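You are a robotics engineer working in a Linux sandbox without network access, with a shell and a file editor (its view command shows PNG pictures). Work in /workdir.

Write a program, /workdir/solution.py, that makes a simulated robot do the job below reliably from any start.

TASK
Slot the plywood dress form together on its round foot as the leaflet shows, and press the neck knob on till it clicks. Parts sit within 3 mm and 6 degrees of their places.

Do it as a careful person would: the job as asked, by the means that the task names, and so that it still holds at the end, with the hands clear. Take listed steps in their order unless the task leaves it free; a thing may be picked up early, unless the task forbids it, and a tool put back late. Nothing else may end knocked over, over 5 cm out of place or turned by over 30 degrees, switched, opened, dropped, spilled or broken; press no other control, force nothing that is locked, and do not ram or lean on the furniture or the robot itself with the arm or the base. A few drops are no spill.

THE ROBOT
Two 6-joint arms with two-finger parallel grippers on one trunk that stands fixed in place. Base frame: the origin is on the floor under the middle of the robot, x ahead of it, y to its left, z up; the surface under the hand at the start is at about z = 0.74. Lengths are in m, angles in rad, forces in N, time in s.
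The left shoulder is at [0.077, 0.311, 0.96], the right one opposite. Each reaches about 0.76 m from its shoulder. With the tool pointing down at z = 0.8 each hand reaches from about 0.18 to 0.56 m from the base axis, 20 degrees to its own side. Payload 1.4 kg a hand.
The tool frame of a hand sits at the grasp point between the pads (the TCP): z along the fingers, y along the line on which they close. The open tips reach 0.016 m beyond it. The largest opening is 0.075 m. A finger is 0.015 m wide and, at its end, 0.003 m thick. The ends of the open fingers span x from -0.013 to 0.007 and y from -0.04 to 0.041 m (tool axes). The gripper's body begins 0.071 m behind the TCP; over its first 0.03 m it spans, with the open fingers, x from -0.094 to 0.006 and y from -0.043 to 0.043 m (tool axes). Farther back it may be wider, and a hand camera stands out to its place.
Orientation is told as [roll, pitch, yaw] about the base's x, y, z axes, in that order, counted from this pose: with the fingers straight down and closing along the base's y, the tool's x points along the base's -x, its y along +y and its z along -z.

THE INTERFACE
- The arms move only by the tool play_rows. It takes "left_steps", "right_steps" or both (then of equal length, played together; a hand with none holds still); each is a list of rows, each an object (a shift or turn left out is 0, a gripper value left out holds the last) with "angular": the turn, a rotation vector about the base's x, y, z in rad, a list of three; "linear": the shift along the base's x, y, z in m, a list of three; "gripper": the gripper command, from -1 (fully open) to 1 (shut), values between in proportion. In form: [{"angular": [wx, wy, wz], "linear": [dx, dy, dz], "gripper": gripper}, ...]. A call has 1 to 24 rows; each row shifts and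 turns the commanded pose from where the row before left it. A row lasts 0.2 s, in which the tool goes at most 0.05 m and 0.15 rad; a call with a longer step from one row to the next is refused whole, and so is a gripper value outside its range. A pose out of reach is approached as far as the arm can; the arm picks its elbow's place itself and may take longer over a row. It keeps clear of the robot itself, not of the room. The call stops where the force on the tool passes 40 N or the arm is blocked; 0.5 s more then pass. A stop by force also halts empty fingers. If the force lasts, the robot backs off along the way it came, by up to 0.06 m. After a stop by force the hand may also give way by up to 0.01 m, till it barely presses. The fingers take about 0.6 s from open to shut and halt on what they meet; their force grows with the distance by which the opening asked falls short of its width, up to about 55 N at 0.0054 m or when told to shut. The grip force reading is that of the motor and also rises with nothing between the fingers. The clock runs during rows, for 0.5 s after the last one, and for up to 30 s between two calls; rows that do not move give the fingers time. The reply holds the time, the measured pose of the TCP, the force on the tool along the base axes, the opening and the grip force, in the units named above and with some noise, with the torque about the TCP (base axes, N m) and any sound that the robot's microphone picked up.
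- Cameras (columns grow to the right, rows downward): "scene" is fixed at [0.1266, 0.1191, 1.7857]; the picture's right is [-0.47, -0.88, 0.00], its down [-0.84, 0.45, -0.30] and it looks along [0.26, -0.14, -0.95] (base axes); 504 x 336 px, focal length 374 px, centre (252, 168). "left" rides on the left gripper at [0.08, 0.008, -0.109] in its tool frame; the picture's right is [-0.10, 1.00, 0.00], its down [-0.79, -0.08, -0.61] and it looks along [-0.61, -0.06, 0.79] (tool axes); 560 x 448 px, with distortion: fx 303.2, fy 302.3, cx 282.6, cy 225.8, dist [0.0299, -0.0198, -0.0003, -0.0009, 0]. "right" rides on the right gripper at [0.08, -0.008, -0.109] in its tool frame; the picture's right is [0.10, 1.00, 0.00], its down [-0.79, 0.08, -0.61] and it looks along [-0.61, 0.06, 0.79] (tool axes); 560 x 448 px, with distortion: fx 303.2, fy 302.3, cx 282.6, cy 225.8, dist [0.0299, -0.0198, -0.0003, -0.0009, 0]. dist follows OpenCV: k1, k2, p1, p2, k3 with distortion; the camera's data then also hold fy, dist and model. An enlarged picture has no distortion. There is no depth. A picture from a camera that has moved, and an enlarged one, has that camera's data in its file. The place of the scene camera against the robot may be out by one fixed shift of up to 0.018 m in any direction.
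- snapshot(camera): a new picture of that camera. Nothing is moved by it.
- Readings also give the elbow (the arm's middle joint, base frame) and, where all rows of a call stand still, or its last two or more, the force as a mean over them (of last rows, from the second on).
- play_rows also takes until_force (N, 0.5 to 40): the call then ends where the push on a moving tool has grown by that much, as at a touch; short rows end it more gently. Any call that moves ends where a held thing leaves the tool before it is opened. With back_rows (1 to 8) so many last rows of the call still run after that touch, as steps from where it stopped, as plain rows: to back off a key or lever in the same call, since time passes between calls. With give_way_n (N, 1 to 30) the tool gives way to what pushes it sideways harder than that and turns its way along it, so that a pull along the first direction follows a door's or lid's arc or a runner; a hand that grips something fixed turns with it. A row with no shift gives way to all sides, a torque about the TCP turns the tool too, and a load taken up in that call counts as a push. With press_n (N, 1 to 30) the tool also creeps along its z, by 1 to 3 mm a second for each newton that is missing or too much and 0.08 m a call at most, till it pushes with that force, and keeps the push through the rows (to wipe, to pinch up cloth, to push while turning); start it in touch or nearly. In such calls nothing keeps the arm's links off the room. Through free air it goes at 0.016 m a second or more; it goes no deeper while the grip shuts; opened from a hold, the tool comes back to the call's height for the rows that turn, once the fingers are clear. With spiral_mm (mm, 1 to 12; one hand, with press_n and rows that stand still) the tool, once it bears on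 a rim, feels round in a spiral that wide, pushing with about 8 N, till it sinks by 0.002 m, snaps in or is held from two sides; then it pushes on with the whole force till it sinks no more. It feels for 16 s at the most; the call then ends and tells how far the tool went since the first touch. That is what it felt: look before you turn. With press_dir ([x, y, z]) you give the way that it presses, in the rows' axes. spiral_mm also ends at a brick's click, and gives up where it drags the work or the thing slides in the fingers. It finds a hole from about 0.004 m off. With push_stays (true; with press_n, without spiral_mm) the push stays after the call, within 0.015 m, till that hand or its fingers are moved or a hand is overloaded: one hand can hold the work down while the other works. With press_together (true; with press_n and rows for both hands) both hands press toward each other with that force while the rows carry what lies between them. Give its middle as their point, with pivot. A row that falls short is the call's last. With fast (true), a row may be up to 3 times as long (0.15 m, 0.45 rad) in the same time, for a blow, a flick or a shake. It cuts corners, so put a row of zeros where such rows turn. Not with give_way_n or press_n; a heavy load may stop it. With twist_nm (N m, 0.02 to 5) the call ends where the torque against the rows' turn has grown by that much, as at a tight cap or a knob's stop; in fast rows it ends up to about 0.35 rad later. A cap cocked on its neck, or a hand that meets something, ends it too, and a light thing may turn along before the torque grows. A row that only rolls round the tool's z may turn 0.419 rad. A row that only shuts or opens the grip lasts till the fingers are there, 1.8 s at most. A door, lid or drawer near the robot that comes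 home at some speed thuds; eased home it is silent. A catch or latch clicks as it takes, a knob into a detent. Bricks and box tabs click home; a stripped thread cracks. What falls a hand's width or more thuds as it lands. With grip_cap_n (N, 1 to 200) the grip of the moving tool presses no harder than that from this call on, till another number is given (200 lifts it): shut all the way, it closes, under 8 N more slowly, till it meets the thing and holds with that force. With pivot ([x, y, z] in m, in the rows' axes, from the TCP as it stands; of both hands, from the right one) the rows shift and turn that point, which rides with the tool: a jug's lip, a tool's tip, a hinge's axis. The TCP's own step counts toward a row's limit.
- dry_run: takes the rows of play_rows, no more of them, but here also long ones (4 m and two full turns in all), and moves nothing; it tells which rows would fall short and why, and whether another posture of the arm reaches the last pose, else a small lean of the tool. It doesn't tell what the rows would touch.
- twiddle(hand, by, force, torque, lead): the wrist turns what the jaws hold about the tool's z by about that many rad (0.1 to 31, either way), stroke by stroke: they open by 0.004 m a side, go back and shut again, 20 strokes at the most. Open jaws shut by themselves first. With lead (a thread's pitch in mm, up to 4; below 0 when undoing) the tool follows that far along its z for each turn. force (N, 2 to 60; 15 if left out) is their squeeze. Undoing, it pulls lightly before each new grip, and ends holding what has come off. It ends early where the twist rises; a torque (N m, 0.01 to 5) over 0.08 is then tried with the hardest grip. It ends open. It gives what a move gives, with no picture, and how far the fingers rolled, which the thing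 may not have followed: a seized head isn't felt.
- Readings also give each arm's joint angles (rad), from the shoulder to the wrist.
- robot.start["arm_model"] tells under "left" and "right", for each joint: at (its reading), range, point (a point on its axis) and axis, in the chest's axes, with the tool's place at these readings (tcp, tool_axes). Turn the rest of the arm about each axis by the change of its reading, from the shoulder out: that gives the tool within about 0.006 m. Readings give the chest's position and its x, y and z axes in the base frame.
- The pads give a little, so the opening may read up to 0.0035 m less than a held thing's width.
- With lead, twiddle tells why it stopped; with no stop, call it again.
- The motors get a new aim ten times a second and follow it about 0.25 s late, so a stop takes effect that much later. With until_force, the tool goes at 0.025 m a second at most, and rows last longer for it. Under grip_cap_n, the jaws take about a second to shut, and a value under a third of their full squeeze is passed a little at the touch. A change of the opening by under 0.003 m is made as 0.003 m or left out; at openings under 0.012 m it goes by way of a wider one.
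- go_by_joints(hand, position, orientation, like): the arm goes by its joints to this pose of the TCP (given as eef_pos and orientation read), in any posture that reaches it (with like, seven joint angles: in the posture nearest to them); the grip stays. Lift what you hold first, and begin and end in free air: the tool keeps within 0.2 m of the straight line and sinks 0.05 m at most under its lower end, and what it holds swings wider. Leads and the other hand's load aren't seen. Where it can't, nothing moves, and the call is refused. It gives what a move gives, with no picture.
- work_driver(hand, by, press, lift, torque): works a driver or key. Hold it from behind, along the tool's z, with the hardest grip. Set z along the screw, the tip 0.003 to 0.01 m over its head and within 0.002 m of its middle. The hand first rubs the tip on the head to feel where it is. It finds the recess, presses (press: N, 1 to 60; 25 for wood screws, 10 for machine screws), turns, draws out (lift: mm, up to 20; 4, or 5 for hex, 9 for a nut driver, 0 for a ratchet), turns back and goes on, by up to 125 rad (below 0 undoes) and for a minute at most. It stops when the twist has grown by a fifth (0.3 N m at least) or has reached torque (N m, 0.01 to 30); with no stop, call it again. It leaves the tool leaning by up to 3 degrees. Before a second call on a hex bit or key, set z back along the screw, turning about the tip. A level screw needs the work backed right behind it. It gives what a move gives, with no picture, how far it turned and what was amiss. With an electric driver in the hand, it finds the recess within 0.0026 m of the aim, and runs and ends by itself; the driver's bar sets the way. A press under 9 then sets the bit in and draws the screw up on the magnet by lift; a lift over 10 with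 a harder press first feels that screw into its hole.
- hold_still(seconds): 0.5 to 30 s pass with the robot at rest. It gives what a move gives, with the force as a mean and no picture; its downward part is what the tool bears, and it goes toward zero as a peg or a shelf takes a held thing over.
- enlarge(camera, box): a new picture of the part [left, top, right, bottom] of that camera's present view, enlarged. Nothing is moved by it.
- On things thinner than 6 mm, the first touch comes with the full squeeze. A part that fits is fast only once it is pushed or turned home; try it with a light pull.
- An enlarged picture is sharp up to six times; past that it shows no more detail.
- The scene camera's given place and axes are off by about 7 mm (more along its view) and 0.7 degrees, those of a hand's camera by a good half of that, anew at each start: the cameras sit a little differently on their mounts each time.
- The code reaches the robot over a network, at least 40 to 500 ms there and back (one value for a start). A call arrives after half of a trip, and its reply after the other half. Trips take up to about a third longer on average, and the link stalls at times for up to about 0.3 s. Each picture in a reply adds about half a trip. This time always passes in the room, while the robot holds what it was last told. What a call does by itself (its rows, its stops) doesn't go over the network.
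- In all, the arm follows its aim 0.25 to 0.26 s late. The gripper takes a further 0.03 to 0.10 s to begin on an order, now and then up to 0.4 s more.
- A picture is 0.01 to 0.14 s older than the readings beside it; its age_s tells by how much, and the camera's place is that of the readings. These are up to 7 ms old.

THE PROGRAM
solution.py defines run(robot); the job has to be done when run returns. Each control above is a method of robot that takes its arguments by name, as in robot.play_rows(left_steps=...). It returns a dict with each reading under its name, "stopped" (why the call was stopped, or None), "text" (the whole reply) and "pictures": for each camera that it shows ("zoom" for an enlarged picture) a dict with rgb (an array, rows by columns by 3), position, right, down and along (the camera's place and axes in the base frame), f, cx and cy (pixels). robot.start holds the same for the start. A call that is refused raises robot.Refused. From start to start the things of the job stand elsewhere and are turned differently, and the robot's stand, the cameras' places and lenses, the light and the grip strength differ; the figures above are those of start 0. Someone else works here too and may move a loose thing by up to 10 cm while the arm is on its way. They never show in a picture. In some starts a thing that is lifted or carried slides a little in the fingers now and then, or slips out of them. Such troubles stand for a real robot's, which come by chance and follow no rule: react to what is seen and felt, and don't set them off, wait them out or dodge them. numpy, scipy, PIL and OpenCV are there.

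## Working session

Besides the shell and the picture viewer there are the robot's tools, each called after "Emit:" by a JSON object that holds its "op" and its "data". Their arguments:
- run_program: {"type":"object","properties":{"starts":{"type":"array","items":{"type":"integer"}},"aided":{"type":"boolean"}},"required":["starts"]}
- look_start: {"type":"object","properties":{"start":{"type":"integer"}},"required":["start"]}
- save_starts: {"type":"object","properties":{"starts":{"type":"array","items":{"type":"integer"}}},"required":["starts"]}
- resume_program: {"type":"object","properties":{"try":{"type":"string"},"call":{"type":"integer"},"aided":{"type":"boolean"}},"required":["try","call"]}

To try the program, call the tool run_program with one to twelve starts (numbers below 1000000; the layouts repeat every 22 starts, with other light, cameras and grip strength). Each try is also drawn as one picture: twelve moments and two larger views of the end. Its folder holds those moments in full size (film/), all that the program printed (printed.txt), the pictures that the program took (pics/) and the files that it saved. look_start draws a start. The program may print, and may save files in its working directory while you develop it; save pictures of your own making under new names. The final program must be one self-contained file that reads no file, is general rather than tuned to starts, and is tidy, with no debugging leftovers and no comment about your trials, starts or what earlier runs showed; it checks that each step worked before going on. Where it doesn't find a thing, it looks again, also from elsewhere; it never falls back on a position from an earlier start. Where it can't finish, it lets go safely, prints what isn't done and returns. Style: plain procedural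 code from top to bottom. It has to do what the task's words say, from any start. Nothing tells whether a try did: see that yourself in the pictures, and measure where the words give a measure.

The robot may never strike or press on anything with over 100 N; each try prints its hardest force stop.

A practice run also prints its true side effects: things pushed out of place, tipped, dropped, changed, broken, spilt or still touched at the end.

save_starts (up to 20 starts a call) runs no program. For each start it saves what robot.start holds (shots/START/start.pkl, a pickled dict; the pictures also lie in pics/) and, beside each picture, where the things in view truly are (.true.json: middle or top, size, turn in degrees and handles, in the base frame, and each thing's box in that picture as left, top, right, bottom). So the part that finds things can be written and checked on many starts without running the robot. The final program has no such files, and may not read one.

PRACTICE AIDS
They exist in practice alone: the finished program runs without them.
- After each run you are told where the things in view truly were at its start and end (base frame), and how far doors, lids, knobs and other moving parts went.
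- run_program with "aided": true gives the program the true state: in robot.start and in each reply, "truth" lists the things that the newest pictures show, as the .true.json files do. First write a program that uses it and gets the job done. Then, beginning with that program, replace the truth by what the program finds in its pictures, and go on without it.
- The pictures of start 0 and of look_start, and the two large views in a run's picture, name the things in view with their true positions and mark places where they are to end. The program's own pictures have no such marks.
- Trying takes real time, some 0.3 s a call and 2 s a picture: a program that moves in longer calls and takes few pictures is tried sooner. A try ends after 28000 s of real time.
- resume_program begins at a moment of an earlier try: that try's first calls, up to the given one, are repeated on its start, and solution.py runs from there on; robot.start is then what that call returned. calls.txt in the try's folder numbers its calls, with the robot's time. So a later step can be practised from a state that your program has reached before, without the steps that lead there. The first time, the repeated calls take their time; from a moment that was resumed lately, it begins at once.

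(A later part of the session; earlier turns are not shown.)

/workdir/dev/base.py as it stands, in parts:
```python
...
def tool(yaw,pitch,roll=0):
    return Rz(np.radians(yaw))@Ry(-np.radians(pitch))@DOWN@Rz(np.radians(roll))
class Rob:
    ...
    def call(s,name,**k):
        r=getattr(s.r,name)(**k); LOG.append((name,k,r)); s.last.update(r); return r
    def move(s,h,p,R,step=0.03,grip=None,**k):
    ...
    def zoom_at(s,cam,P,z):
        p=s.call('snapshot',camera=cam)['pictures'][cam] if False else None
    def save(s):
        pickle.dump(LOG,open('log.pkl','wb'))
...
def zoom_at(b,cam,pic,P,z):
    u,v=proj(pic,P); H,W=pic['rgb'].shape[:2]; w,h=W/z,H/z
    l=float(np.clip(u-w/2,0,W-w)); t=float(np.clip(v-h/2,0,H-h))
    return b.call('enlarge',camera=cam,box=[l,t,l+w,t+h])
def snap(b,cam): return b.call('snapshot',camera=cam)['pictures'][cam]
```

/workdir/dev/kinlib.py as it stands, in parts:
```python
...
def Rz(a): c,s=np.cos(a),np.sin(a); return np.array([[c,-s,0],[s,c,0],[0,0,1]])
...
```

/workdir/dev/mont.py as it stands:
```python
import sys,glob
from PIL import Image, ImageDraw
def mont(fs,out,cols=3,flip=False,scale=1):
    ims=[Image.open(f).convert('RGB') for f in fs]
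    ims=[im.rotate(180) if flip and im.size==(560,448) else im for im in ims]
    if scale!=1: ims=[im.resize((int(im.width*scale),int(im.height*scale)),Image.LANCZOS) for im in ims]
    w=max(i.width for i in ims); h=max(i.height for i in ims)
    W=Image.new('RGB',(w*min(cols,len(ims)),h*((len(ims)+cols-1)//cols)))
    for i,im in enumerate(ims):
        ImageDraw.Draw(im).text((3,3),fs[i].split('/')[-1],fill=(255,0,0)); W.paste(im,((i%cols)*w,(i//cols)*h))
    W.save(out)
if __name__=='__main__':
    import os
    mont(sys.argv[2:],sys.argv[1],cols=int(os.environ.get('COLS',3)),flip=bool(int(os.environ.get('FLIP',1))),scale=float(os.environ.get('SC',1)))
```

View /workdir/pics/a.png

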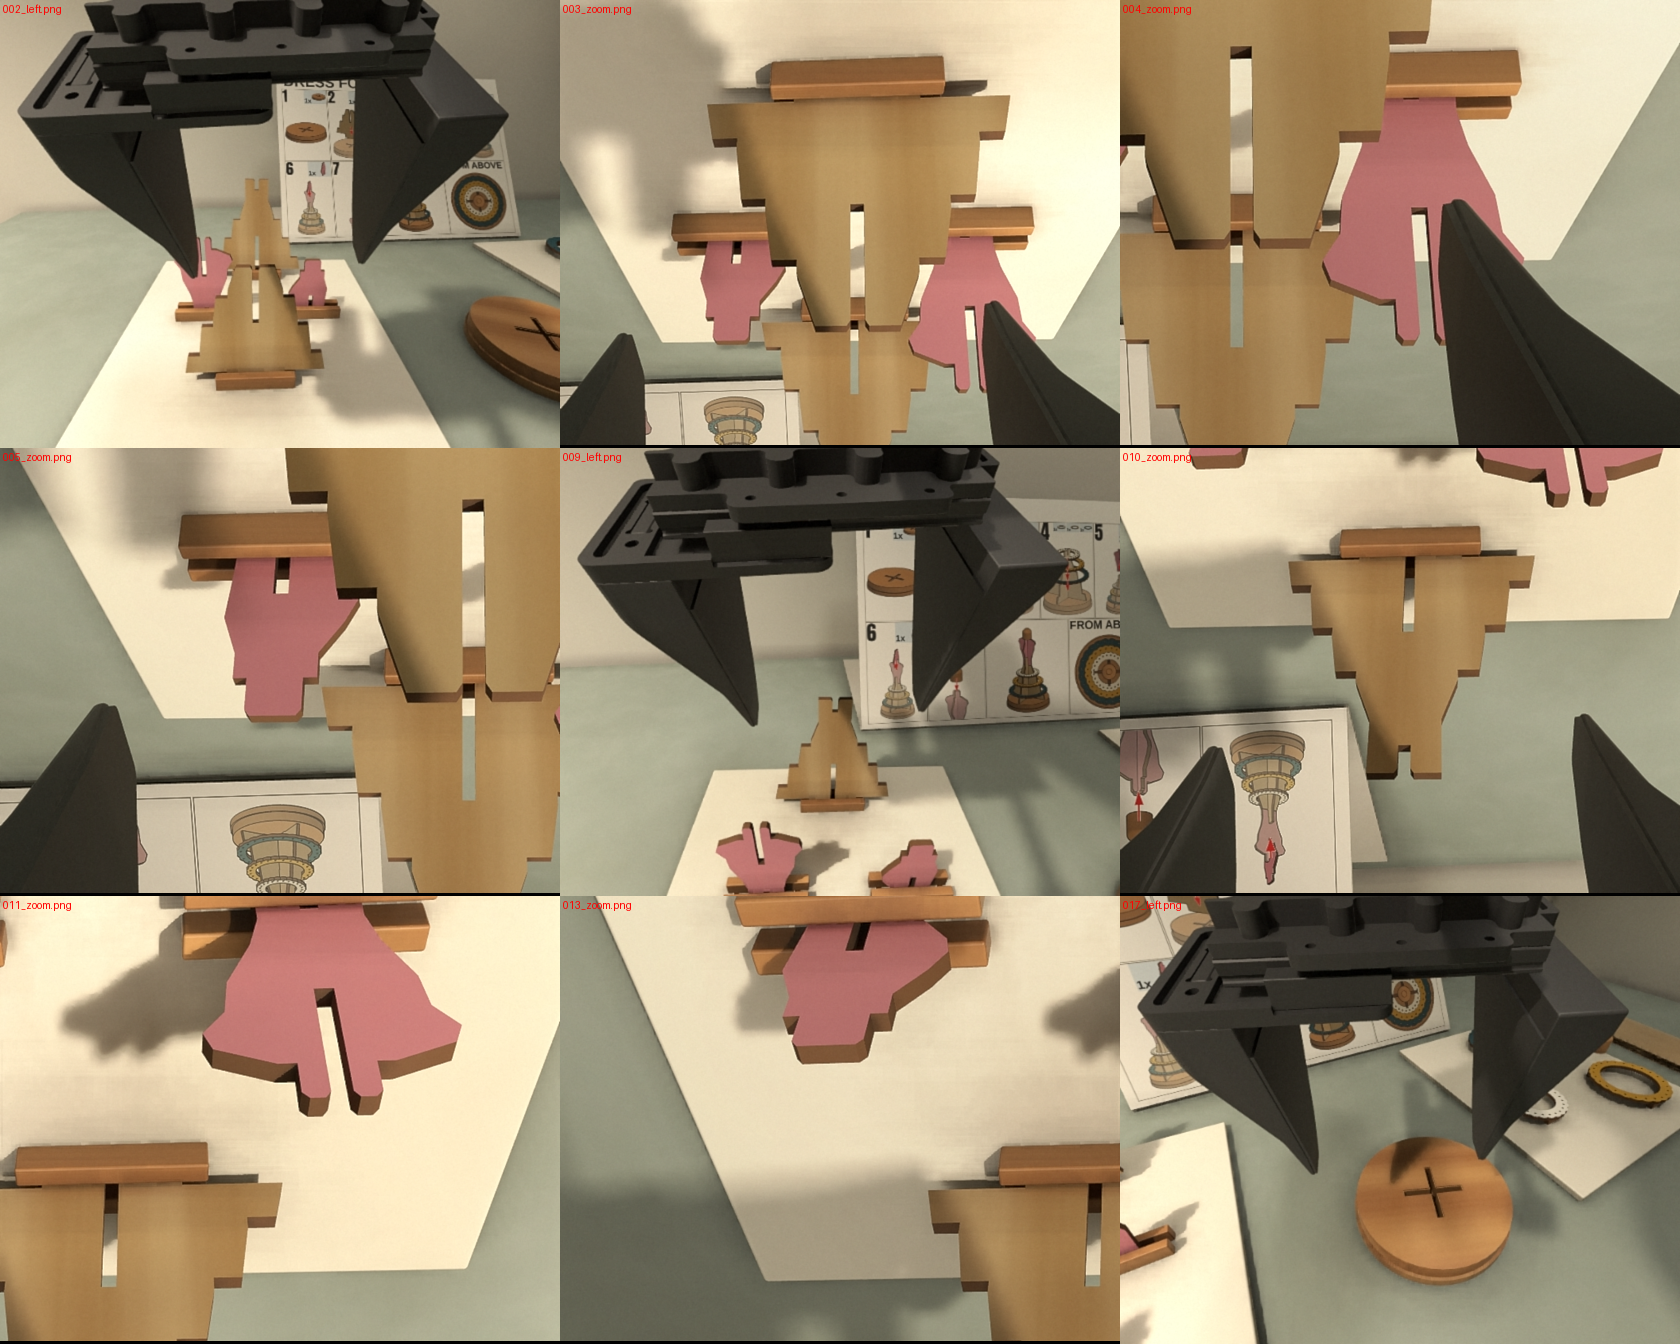

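View /workdir/pics/b.png

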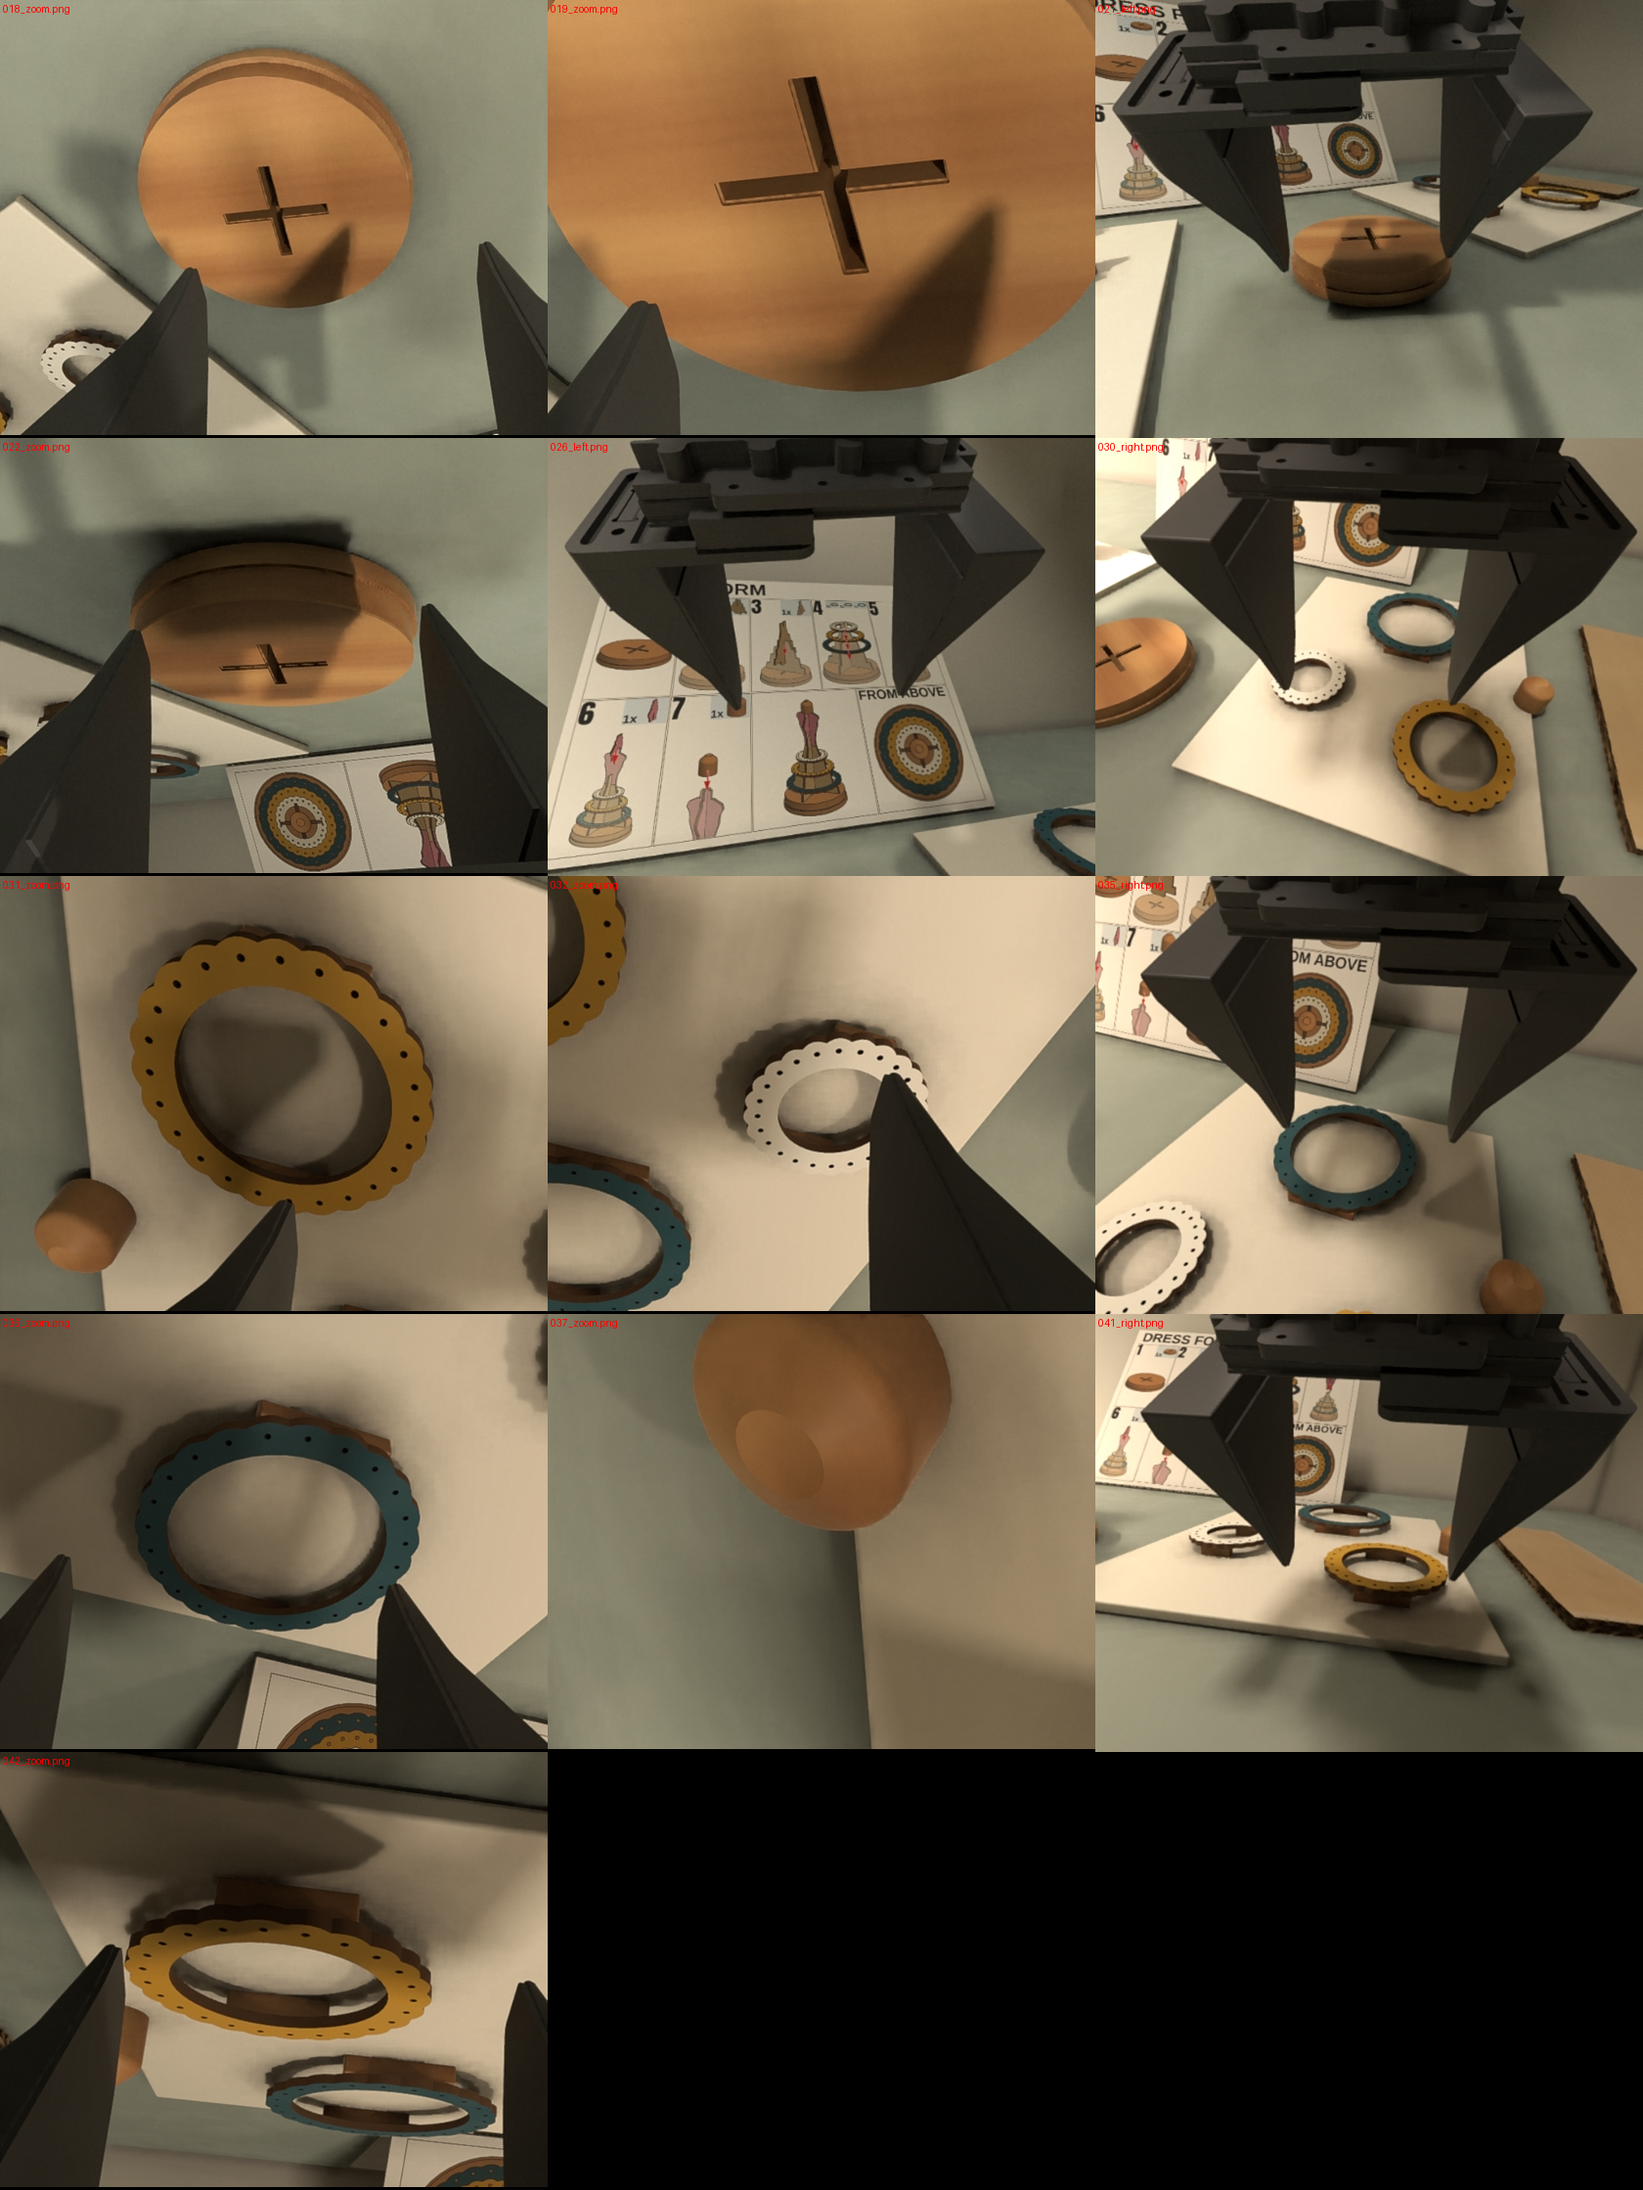

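```bash
cd /workdir/dev; cat > t3.py <<'EOF'
def run(robot):
    b=Rob(robot); T={t['name']:np.array(t['centre']) for t in robot.start['truth']}
    try:
        b.move('left',np.array([0.38,0.10,0.93]),tool(0,30))
        b.move('right',np.array([0.38,-0.06,0.90]),tool(75,45)); p=snap(b,'right')
        P=np.array(b.last['left_eef_pos'])
        zoom_at(b,'right',p,P+[-0.02,0,0.03],2.0)
        zoom_at(b,'right',p,P,5)
        b.call('play_rows',left_steps=[{'gripper':1}]); p=snap(b,'right')
        zoom_at(b,'right',p,P,5)
        p=snap(b,'left'); b.call('enlarge',camera='left',box=[210,120,350,232])
        b.move('left',np.array([0.38,0.10,0.93]),tool(-90,0)); p=snap(b,'right')
        zoom_at(b,'right',p,P,4)
        b.call('play_rows',left_steps=[{'gripper':0}]); p=snap(b,'right')
        zoom_at(b,'right',p,P,4)
        print(b.last['left_opening'])
        b.move('right',np.array([0.35,-0.35,0.96]),tool(0,20))
        b.move('left',np.array([0.45,0.08,0.93]),tool(-10,30),grip=-1)
        b.move('left',np.array([0.58,0.03,0.95]),tool(-10,45)); p=snap(b,'left')
        for bx in ([140,60,280,172],[250,60,390,172],[330,60,470,172]):
            b.call('enlarge',camera='left',box=bx)
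        b.move('left',np.array([0.58,0.03,1.05]),tool(-10,45)); p=snap(b,'left')
        for bx in ([100,60,260,188],[220,60,380,188]):
            b.call('enlarge',camera='left',box=bx)
    finally:
        b.save()
EOF
cat kinlib.py base.py t3.py > ../solution.py
```

```text
(no output)
```

Emit:
{"op": "run_program", "data": {"starts": [0], "aided": true}}

```text
start 0: the program ran to its end; ended at 39 s after 27 calls; force stops 0; side effects: none; picture: runs/006_start0/film.png
truly, at the start (base frame, m): weighted round foot middle [0.468, 0.033, 0.751], turned 66.0 degrees; short skirt panel middle [0.46, 0.295, 0.799], turned -95.0 degrees; tall skirt panel middle [0.615, 0.282, 0.811], turned -95.0 degrees; wide bodice panel middle [0.544, 0.338, 0.792], turned -95.0 degrees; narrow bodice panel middle [0.536, 0.237, 0.78], turned -95.0 degrees; large hoop middle [0.615, -0.211, 0.758], turned -91.0 degrees; middle hoop middle [0.474, -0.261, 0.758], turned -91.0 degrees; small hoop middle [0.505, -0.134, 0.758], turned -91.0 degrees; neck knob middle [0.547, -0.323, 0.761], turned -170.0 degrees; cardboard base middle [0.566, -0.428, 0.745], turned 91.0 degrees; dress panel board middle [0.52, 0.29, 0.75], turned -95.0 degrees; dress hoop board middle [0.545, -0.2, 0.748], turned -91.0 degrees
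truly, at the end (base frame, m): weighted round foot middle [0.468, 0.033, 0.751], turned 66.0 degrees; short skirt panel middle [0.46, 0.295, 0.799], turned -95.0 degrees; tall skirt panel middle [0.615, 0.282, 0.811], turned -95.0 degrees; wide bodice panel middle [0.544, 0.338, 0.792], turned -95.0 degrees; narrow bodice panel middle [0.536, 0.237, 0.78], turned -95.0 degrees; large hoop middle [0.615, -0.211, 0.758], turned -91.0 degrees; middle hoop middle [0.474, -0.261, 0.758], turned -91.0 degrees; small hoop middle [0.505, -0.134, 0.758], turned -91.0 degrees; neck knob middle [0.547, -0.323, 0.761], turned -170.0 degrees; dress form leaflet middle [0.81, 0.019, 0.873], turned -91.0 degrees; cardboard base middle [0.566, -0.428, 0.745], turned 91.0 degrees; dress hoop board middle [0.545, -0.2, 0.748], turned -91.0 degrees; dress panel board middle [0.52, 0.29, 0.75], turned -95.0 degrees
move left [0.38 0.1  0.93] err mm [-0.9  1.6 -0.7] deg [-0.1   0.49 -0.06] None F [-1.7, 1.9, 0.2] []
move right [ 0.38 -0.06  0.9 ] err mm [-1.1 -1.1  0.4] deg [-0.14  0.21 -0.53] None F [-3.7, -2.5, 0.6] []
move left [0.38 0.1  0.93] err mm [-0.1  1.8 -0.1] deg [-0.29 -0.    0.22] None F [-0.9, 1.0, 0.7] []
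0.0381
move right [ 0.35 -0.35  0.96] err mm [-1.4  3.4 -1.8] deg [ 0.16 -0.22  0.63] None F [-5.1, 0.3, -1.9] []
move left [0.45 0.08 0.93] err mm [-0.3 -1.  -1.3] deg [ 0.31  0.33 -0.34] None F [2.6, -2.0, 0.3] []
move left [0.58 0.03 0.95] err mm [-0.4  1.4  1. ] deg [-0.36  0.08  0.24] None F [-8.4, 3.8, -2.6] []
move left [0.58 0.03 1.05] err mm [  0.9   0.1 -17.6] deg [0.28 0.44 0.  ] None F [0.0, 0.1, 0.1] []
```

```bash
cd /workdir; sed -i 's/im.size==(560,448)/im.size[0]==560/' dev/mont.py; F=($(ls runs/006_start0/pics/*.png | tail -n +4)); echo ${F[@]}; python3 dev/mont.py pics/a.png ${F[@]:0:3} ${F[@]:4:5} ${F[@]:10:1};  python3 dev/mont.py pics/b.png ${F[@]:12:3} ${F[@]:16:2}
```

```text
runs/006_start0/pics/004_right.png runs/006_start0/pics/005_zoom.png runs/006_start0/pics/006_zoom.png runs/006_start0/pics/008_right.png runs/006_start0/pics/009_zoom.png runs/006_start0/pics/011_left.png runs/006_start0/pics/012_zoom.png runs/006_start0/pics/015_right.png runs/006_start0/pics/016_zoom.png runs/006_start0/pics/018_right.png runs/006_start0/pics/019_zoom.png runs/006_start0/pics/025_left.png runs/006_start0/pics/026_zoom.png runs/006_start0/pics/027_zoom.png runs/006_start0/pics/028_zoom.png runs/006_start0/pics/031_left.png runs/006_start0/pics/032_zoom.png runs/006_start0/pics/033_zoom.png
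```

View /workdir/pics/a.png

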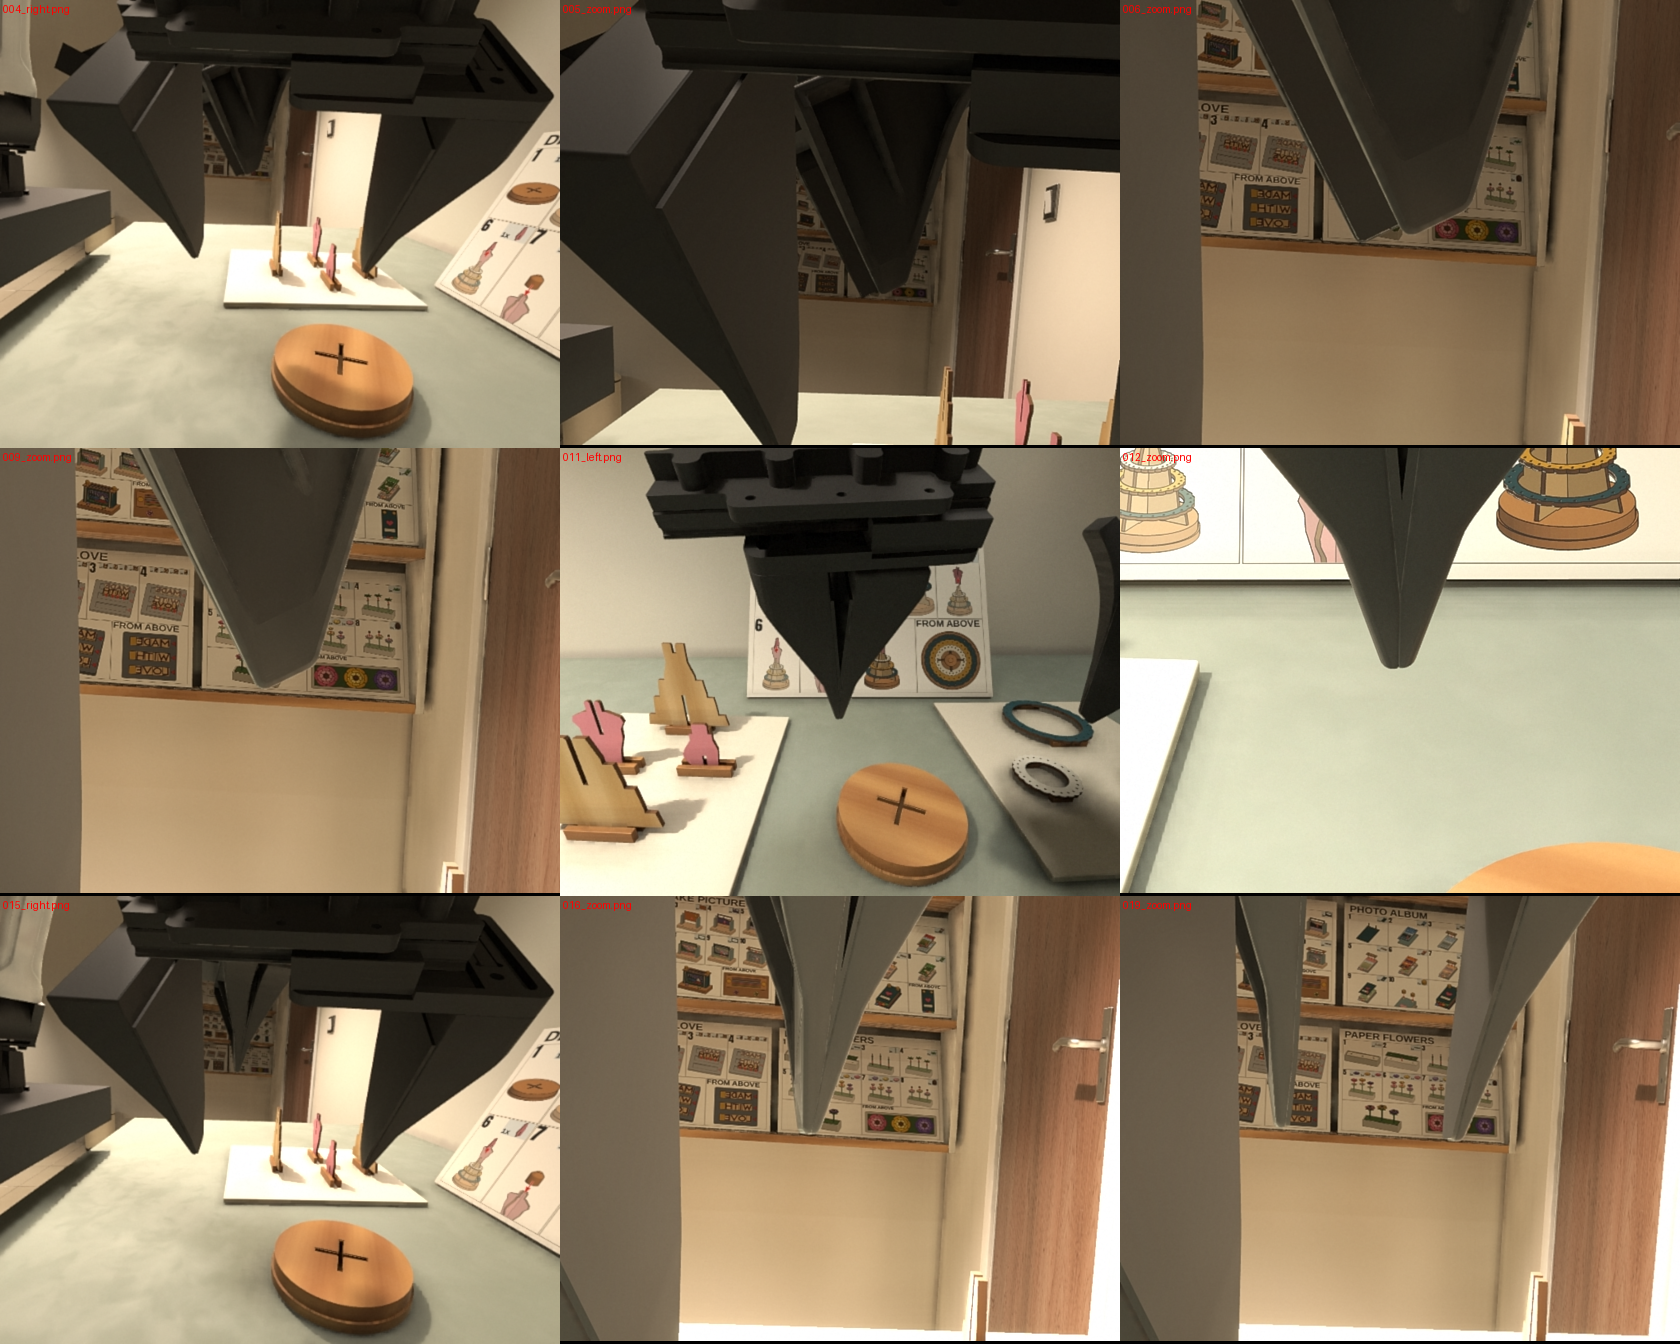

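View /workdir/pics/b.png

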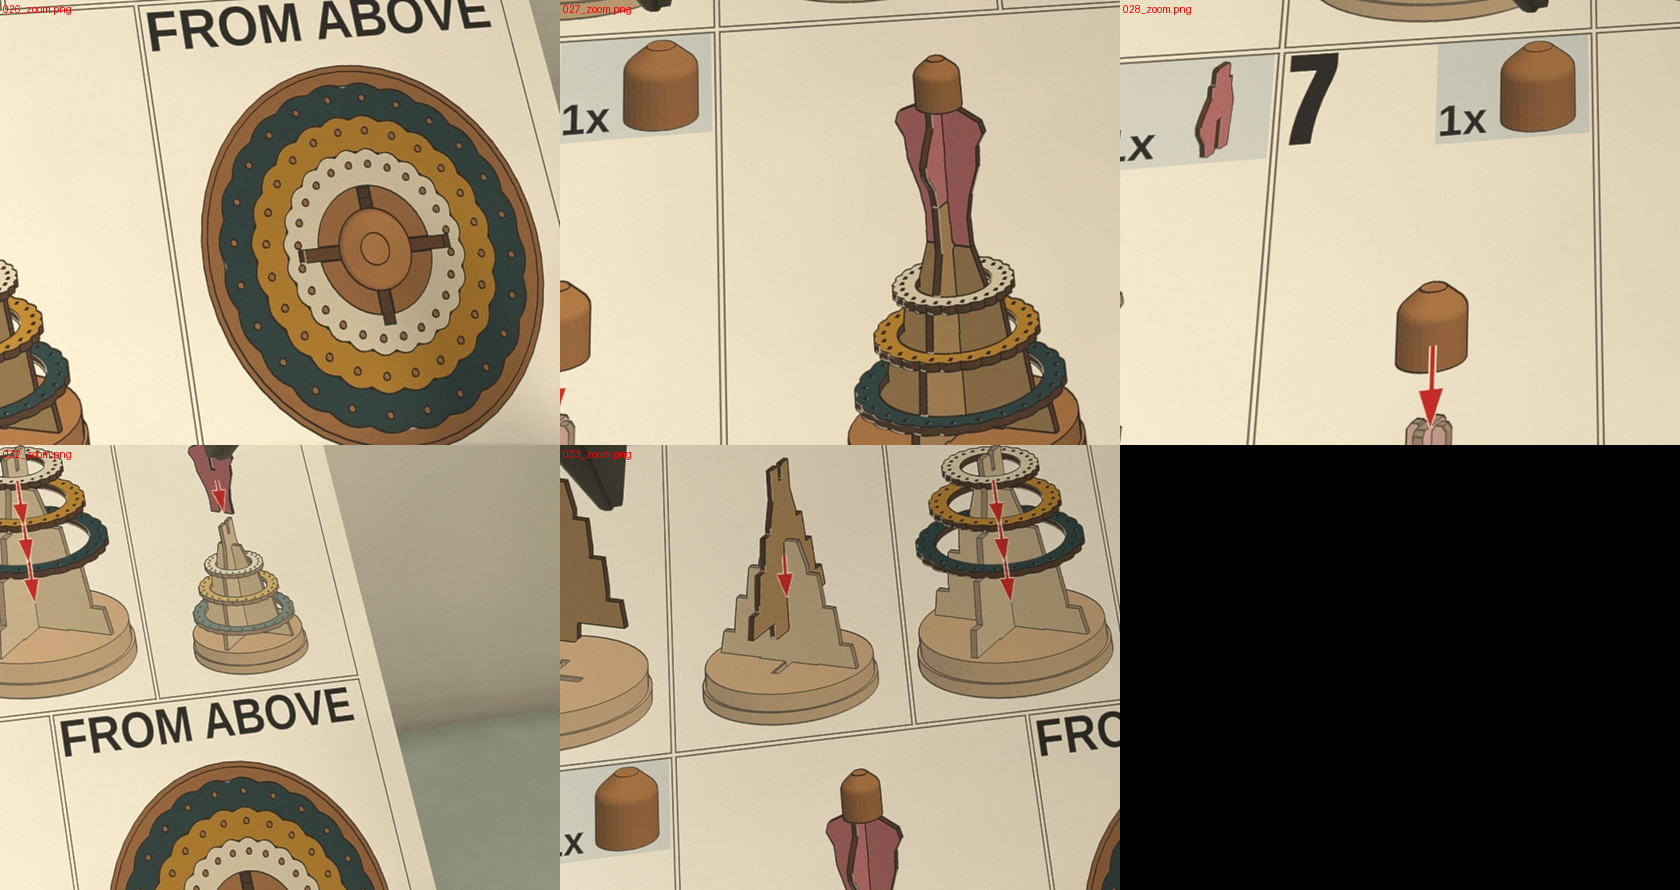

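```bash
cd /workdir/dev; cat > ov0.py <<'EOF'
import pickle,cv2,numpy as np
from kinlib import *
L=pickle.load(open('../runs/005_start0/log.pkl','rb'))
T={t['name']:t for t in L[0][2]['truth']}
def pr(p,P):
    d=np.asarray(P)-p['position']; z=d@p['along']
    return np.c_[p['cx']+p['f']*(d@p['right'])/z, p['cy']+p.get('fy',p['f'])*(d@p['down'])/z]
ims=[]
for n,k,r in L:
    if n=='snapshot':
        p=r['pictures'][k['camera']]; im=p['rgb'].copy()
        for nm,t in T.items():
            c=np.array(t['centre']); s=np.array(t['size'])/2; R=Rz(np.radians(t['yaw']))
            if 'panel' in nm and 'board' not in nm: P=c+np.array([[-1,0,-1],[1,0,-1],[1,0,1],[-1,0,1]])*s@R.T
            elif 'board' in nm: P=c+np.array([[-1,-1,0],[1,-1,0],[1,1,0],[-1,1,0]])*s@R.T; P[:,2]=0.748; 
            else:
                a=np.linspace(0,6.283,40); P=c+np.c_[np.cos(a),np.sin(a),np.ones(40)]*s
            if ((P-p['position'])@p['along']).min()>0.01: cv2.polylines(im,[pr(p,P).astype(np.int32)],True,(0,0,255),1)
        ims.append(im[::-1,::-1])
W=np.vstack([np.hstack([ims[0],ims[1]]),np.hstack([ims[2],ims[5]])])
cv2.imwrite('../pics/a.png',W[:,:,::-1])
print([ (k,r['pictures']['zoom']['rgb'].shape,r['pictures']['zoom']['f'],r['pictures']['zoom'].get('fy'),r['pictures']['zoom']['cx'],r['pictures']['zoom']['cy']) for n,k,r in L if n=='enlarge'][:3])
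print([r['text'] for n,k,r in L if n=='enlarge'][0])
EOF
python3 ov0.py
```

```text
[({'camera': 'left', 'box': [169.07524550851696, 31.1140687896752, 423.6207000539715, 234.75043242603883]}, (445, 560, 3), 666.9, None, 249.7, 425.5), ({'camera': 'left', 'box': [270.2097694506411, 111.6936959134519, 430.2097694506411, 239.6936959134519]}, (445, 560, 3), 1055.9, None, 45.7, 396.7), ({'camera': 'left', 'box': [168.51495701315991, 110.33109371316459, 328.5149570131599, 238.3310937131646]}, (445, 560, 3), 1056.5, None, 397.7, 401.8)]
2.20 times; it has an f, cx and cy of its own
```

View /workdir/pics/a.png

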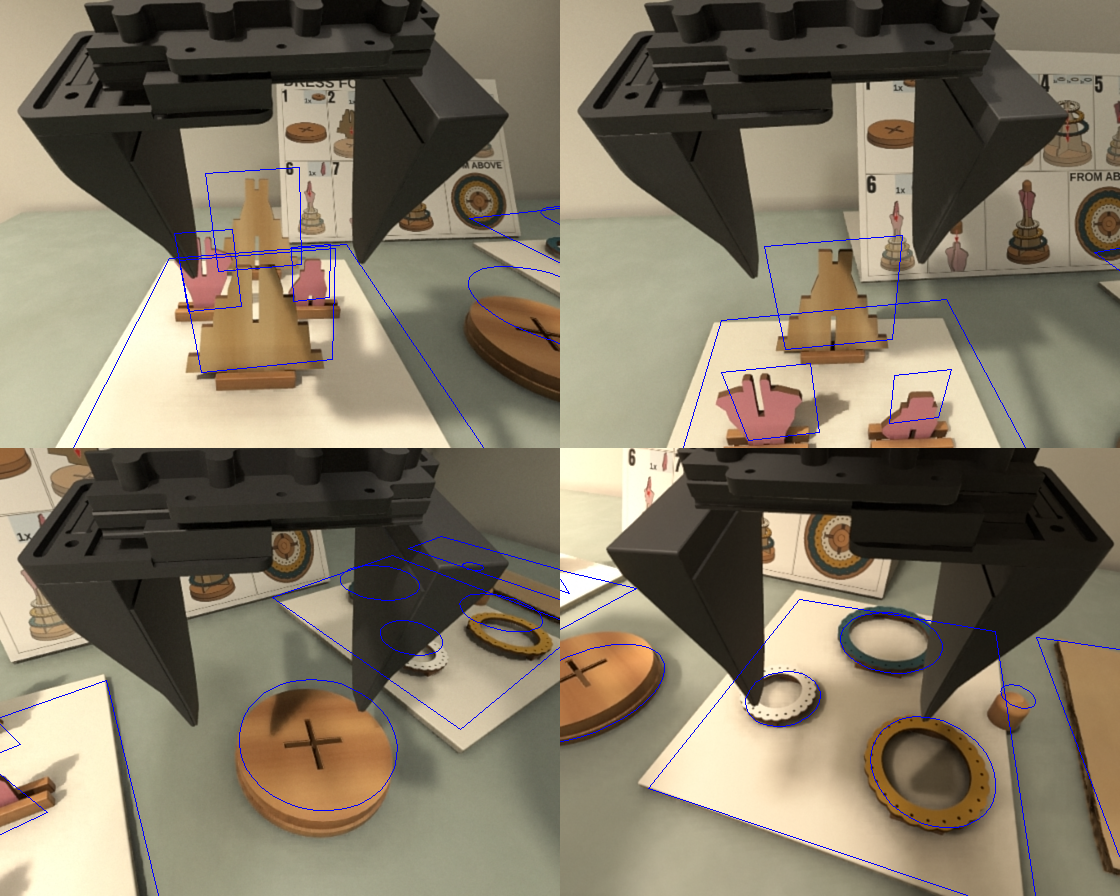

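```bash
cd /workdir/dev; cat > rect0.py <<'EOF'
import pickle,cv2,numpy as np
from kinlib import *
from scipy.optimize import least_squares
np.set_printoptions(precision=3,suppress=True,linewidth=200)
L=pickle.load(open('../runs/005_start0/log.pkl','rb'))
T={t['name']:t for t in L[0][2]['truth']}
pics=[(list(r['pictures'].values())[0]) for n,k,r in L if n in('snapshot','enlarge')]
def pr(p,P,x=np.zeros(6)):
    R=Ro.from_rotvec(x[:3]).as_matrix()@np.array([p['right'],p['down'],p['along']]).T
    d=(np.asarray(P)-p['position']-x[3:])@R
    return np.c_[p['cx']+p['f']*d[:,0]/d[:,2], p['cy']+p.get('fy',p['f'])*d[:,1]/d[:,2]]
def W(nm,u,h,w=-0.002):
    t=T[nm]; R=Rz(np.radians(t['yaw'])); c=np.array(t['centre']); c[2]=0.748
    return c+np.c_[u,np.ones_like(u)*w,h]@R.T
def fitv(p,corr,x0):
    def res(x):
        r=[(pr(p,f(x[6:]),x[:6])-np.array(uv)).ravel() for f,uv in corr]
        return np.r_[np.concatenate(r),x[:3]/0.1,x[3:6]/0.005]
    s=least_squares(res,np.r_[np.zeros(6),x0]); print(s.x,s.fun); return s.x[:6]
A=np.array
def bc(i,j):
    t=T['dress panel board']; R=Rz(np.radians(t['yaw'])); c=np.array(t['centre']); c[2]=0.748
    return (c+R@[0.125*i,0.14*j,0])[None]
S,TT='short skirt panel','tall skirt panel'
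x1=fitv(pics[1],[(lambda s:W(S,A([.053,-.053]),A([s[0],s[0]])),[(148,104),(450,96)]),(lambda s:W(S,A([s[1],-s[1]]),A([.102,.102])),[(255,326),(344,325)]),(lambda s:bc(1,1),[(103,342)]),(lambda s:bc(-1,1),[(493,341)])],[0.01,0.014])
x2=fitv(pics[5],[(lambda s:W(TT,A([.053,-.053]),A([s[0],s[0]])),[(169,113),(414,107)]),(lambda s:W(TT,A([s[1],-s[1]]),A([.126,.126])),[(248,326),(321,325)]),(lambda s:bc(1,1),[(50,180)]),(lambda s:bc(-1,1),[(540,168)])],[0.01,0.014])
def rect(p,x,nm,hw,H,s=6):
    u,h=np.meshgrid((np.arange(2*hw*s)/s-hw)/1000,(H-np.arange(H*s)/s)/1000)
    uv=pr(p,W(nm,u.ravel(),h.ravel()),x).astype(np.float32).reshape(u.shape+(2,))
    im=cv2.remap(p['rgb'],uv[...,0],uv[...,1],cv2.INTER_CUBIC)
    for a in range(-hw//10*10,hw,10):
        cv2.line(im,(int((a+hw)*s),0),(int((a+hw)*s),H*s),(0,0,255),1); cv2.putText(im,str(a),(int((a+hw)*s)+2,12),0,0.4,(255,0,0))
    for a in range(0,H,10):
        cv2.line(im,(0,(H-a)*s),(2*hw*s,(H-a)*s),(0,0,255),1); cv2.putText(im,str(a),(2,(H-a)*s-2),0,0.4,(255,0,0))
    return im
a=np.hstack([rect(pics[1],x1,S,60,130),rect(pics[5],x2,TT,60,130)])
b=np.hstack([rect(pics[2],x1,'wide bodice panel',30,95),rect(pics[6],x2,'wide bodice panel',30,95),rect(pics[3],x1,'narrow bodice panel',30,95),rect(pics[7],x2,'narrow bodice panel',30,95)])
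cv2.imwrite('../pics/a.png',np.vstack([a,b])[:,:,::-1])
EOF
python3 rect0.py
```

```text
[-0.071 -0.014  0.029  0.001 -0.001  0.004  0.012  0.014] [ 0.971  0.23   0.562 -0.194 -0.528 -0.111 -0.517  0.187 -0.629  0.719  0.008 -0.814 -0.709 -0.14   0.286  0.248 -0.258  0.704]
[-0.06  -0.034  0.042 -0.006  0.     0.001  0.011  0.013] [ 0.079  0.316 -3.165  0.07   0.565 -0.265  0.561 -0.015 -0.273 -0.831  2.211  0.721 -0.603 -0.344  0.418 -1.193  0.072  0.237]
```

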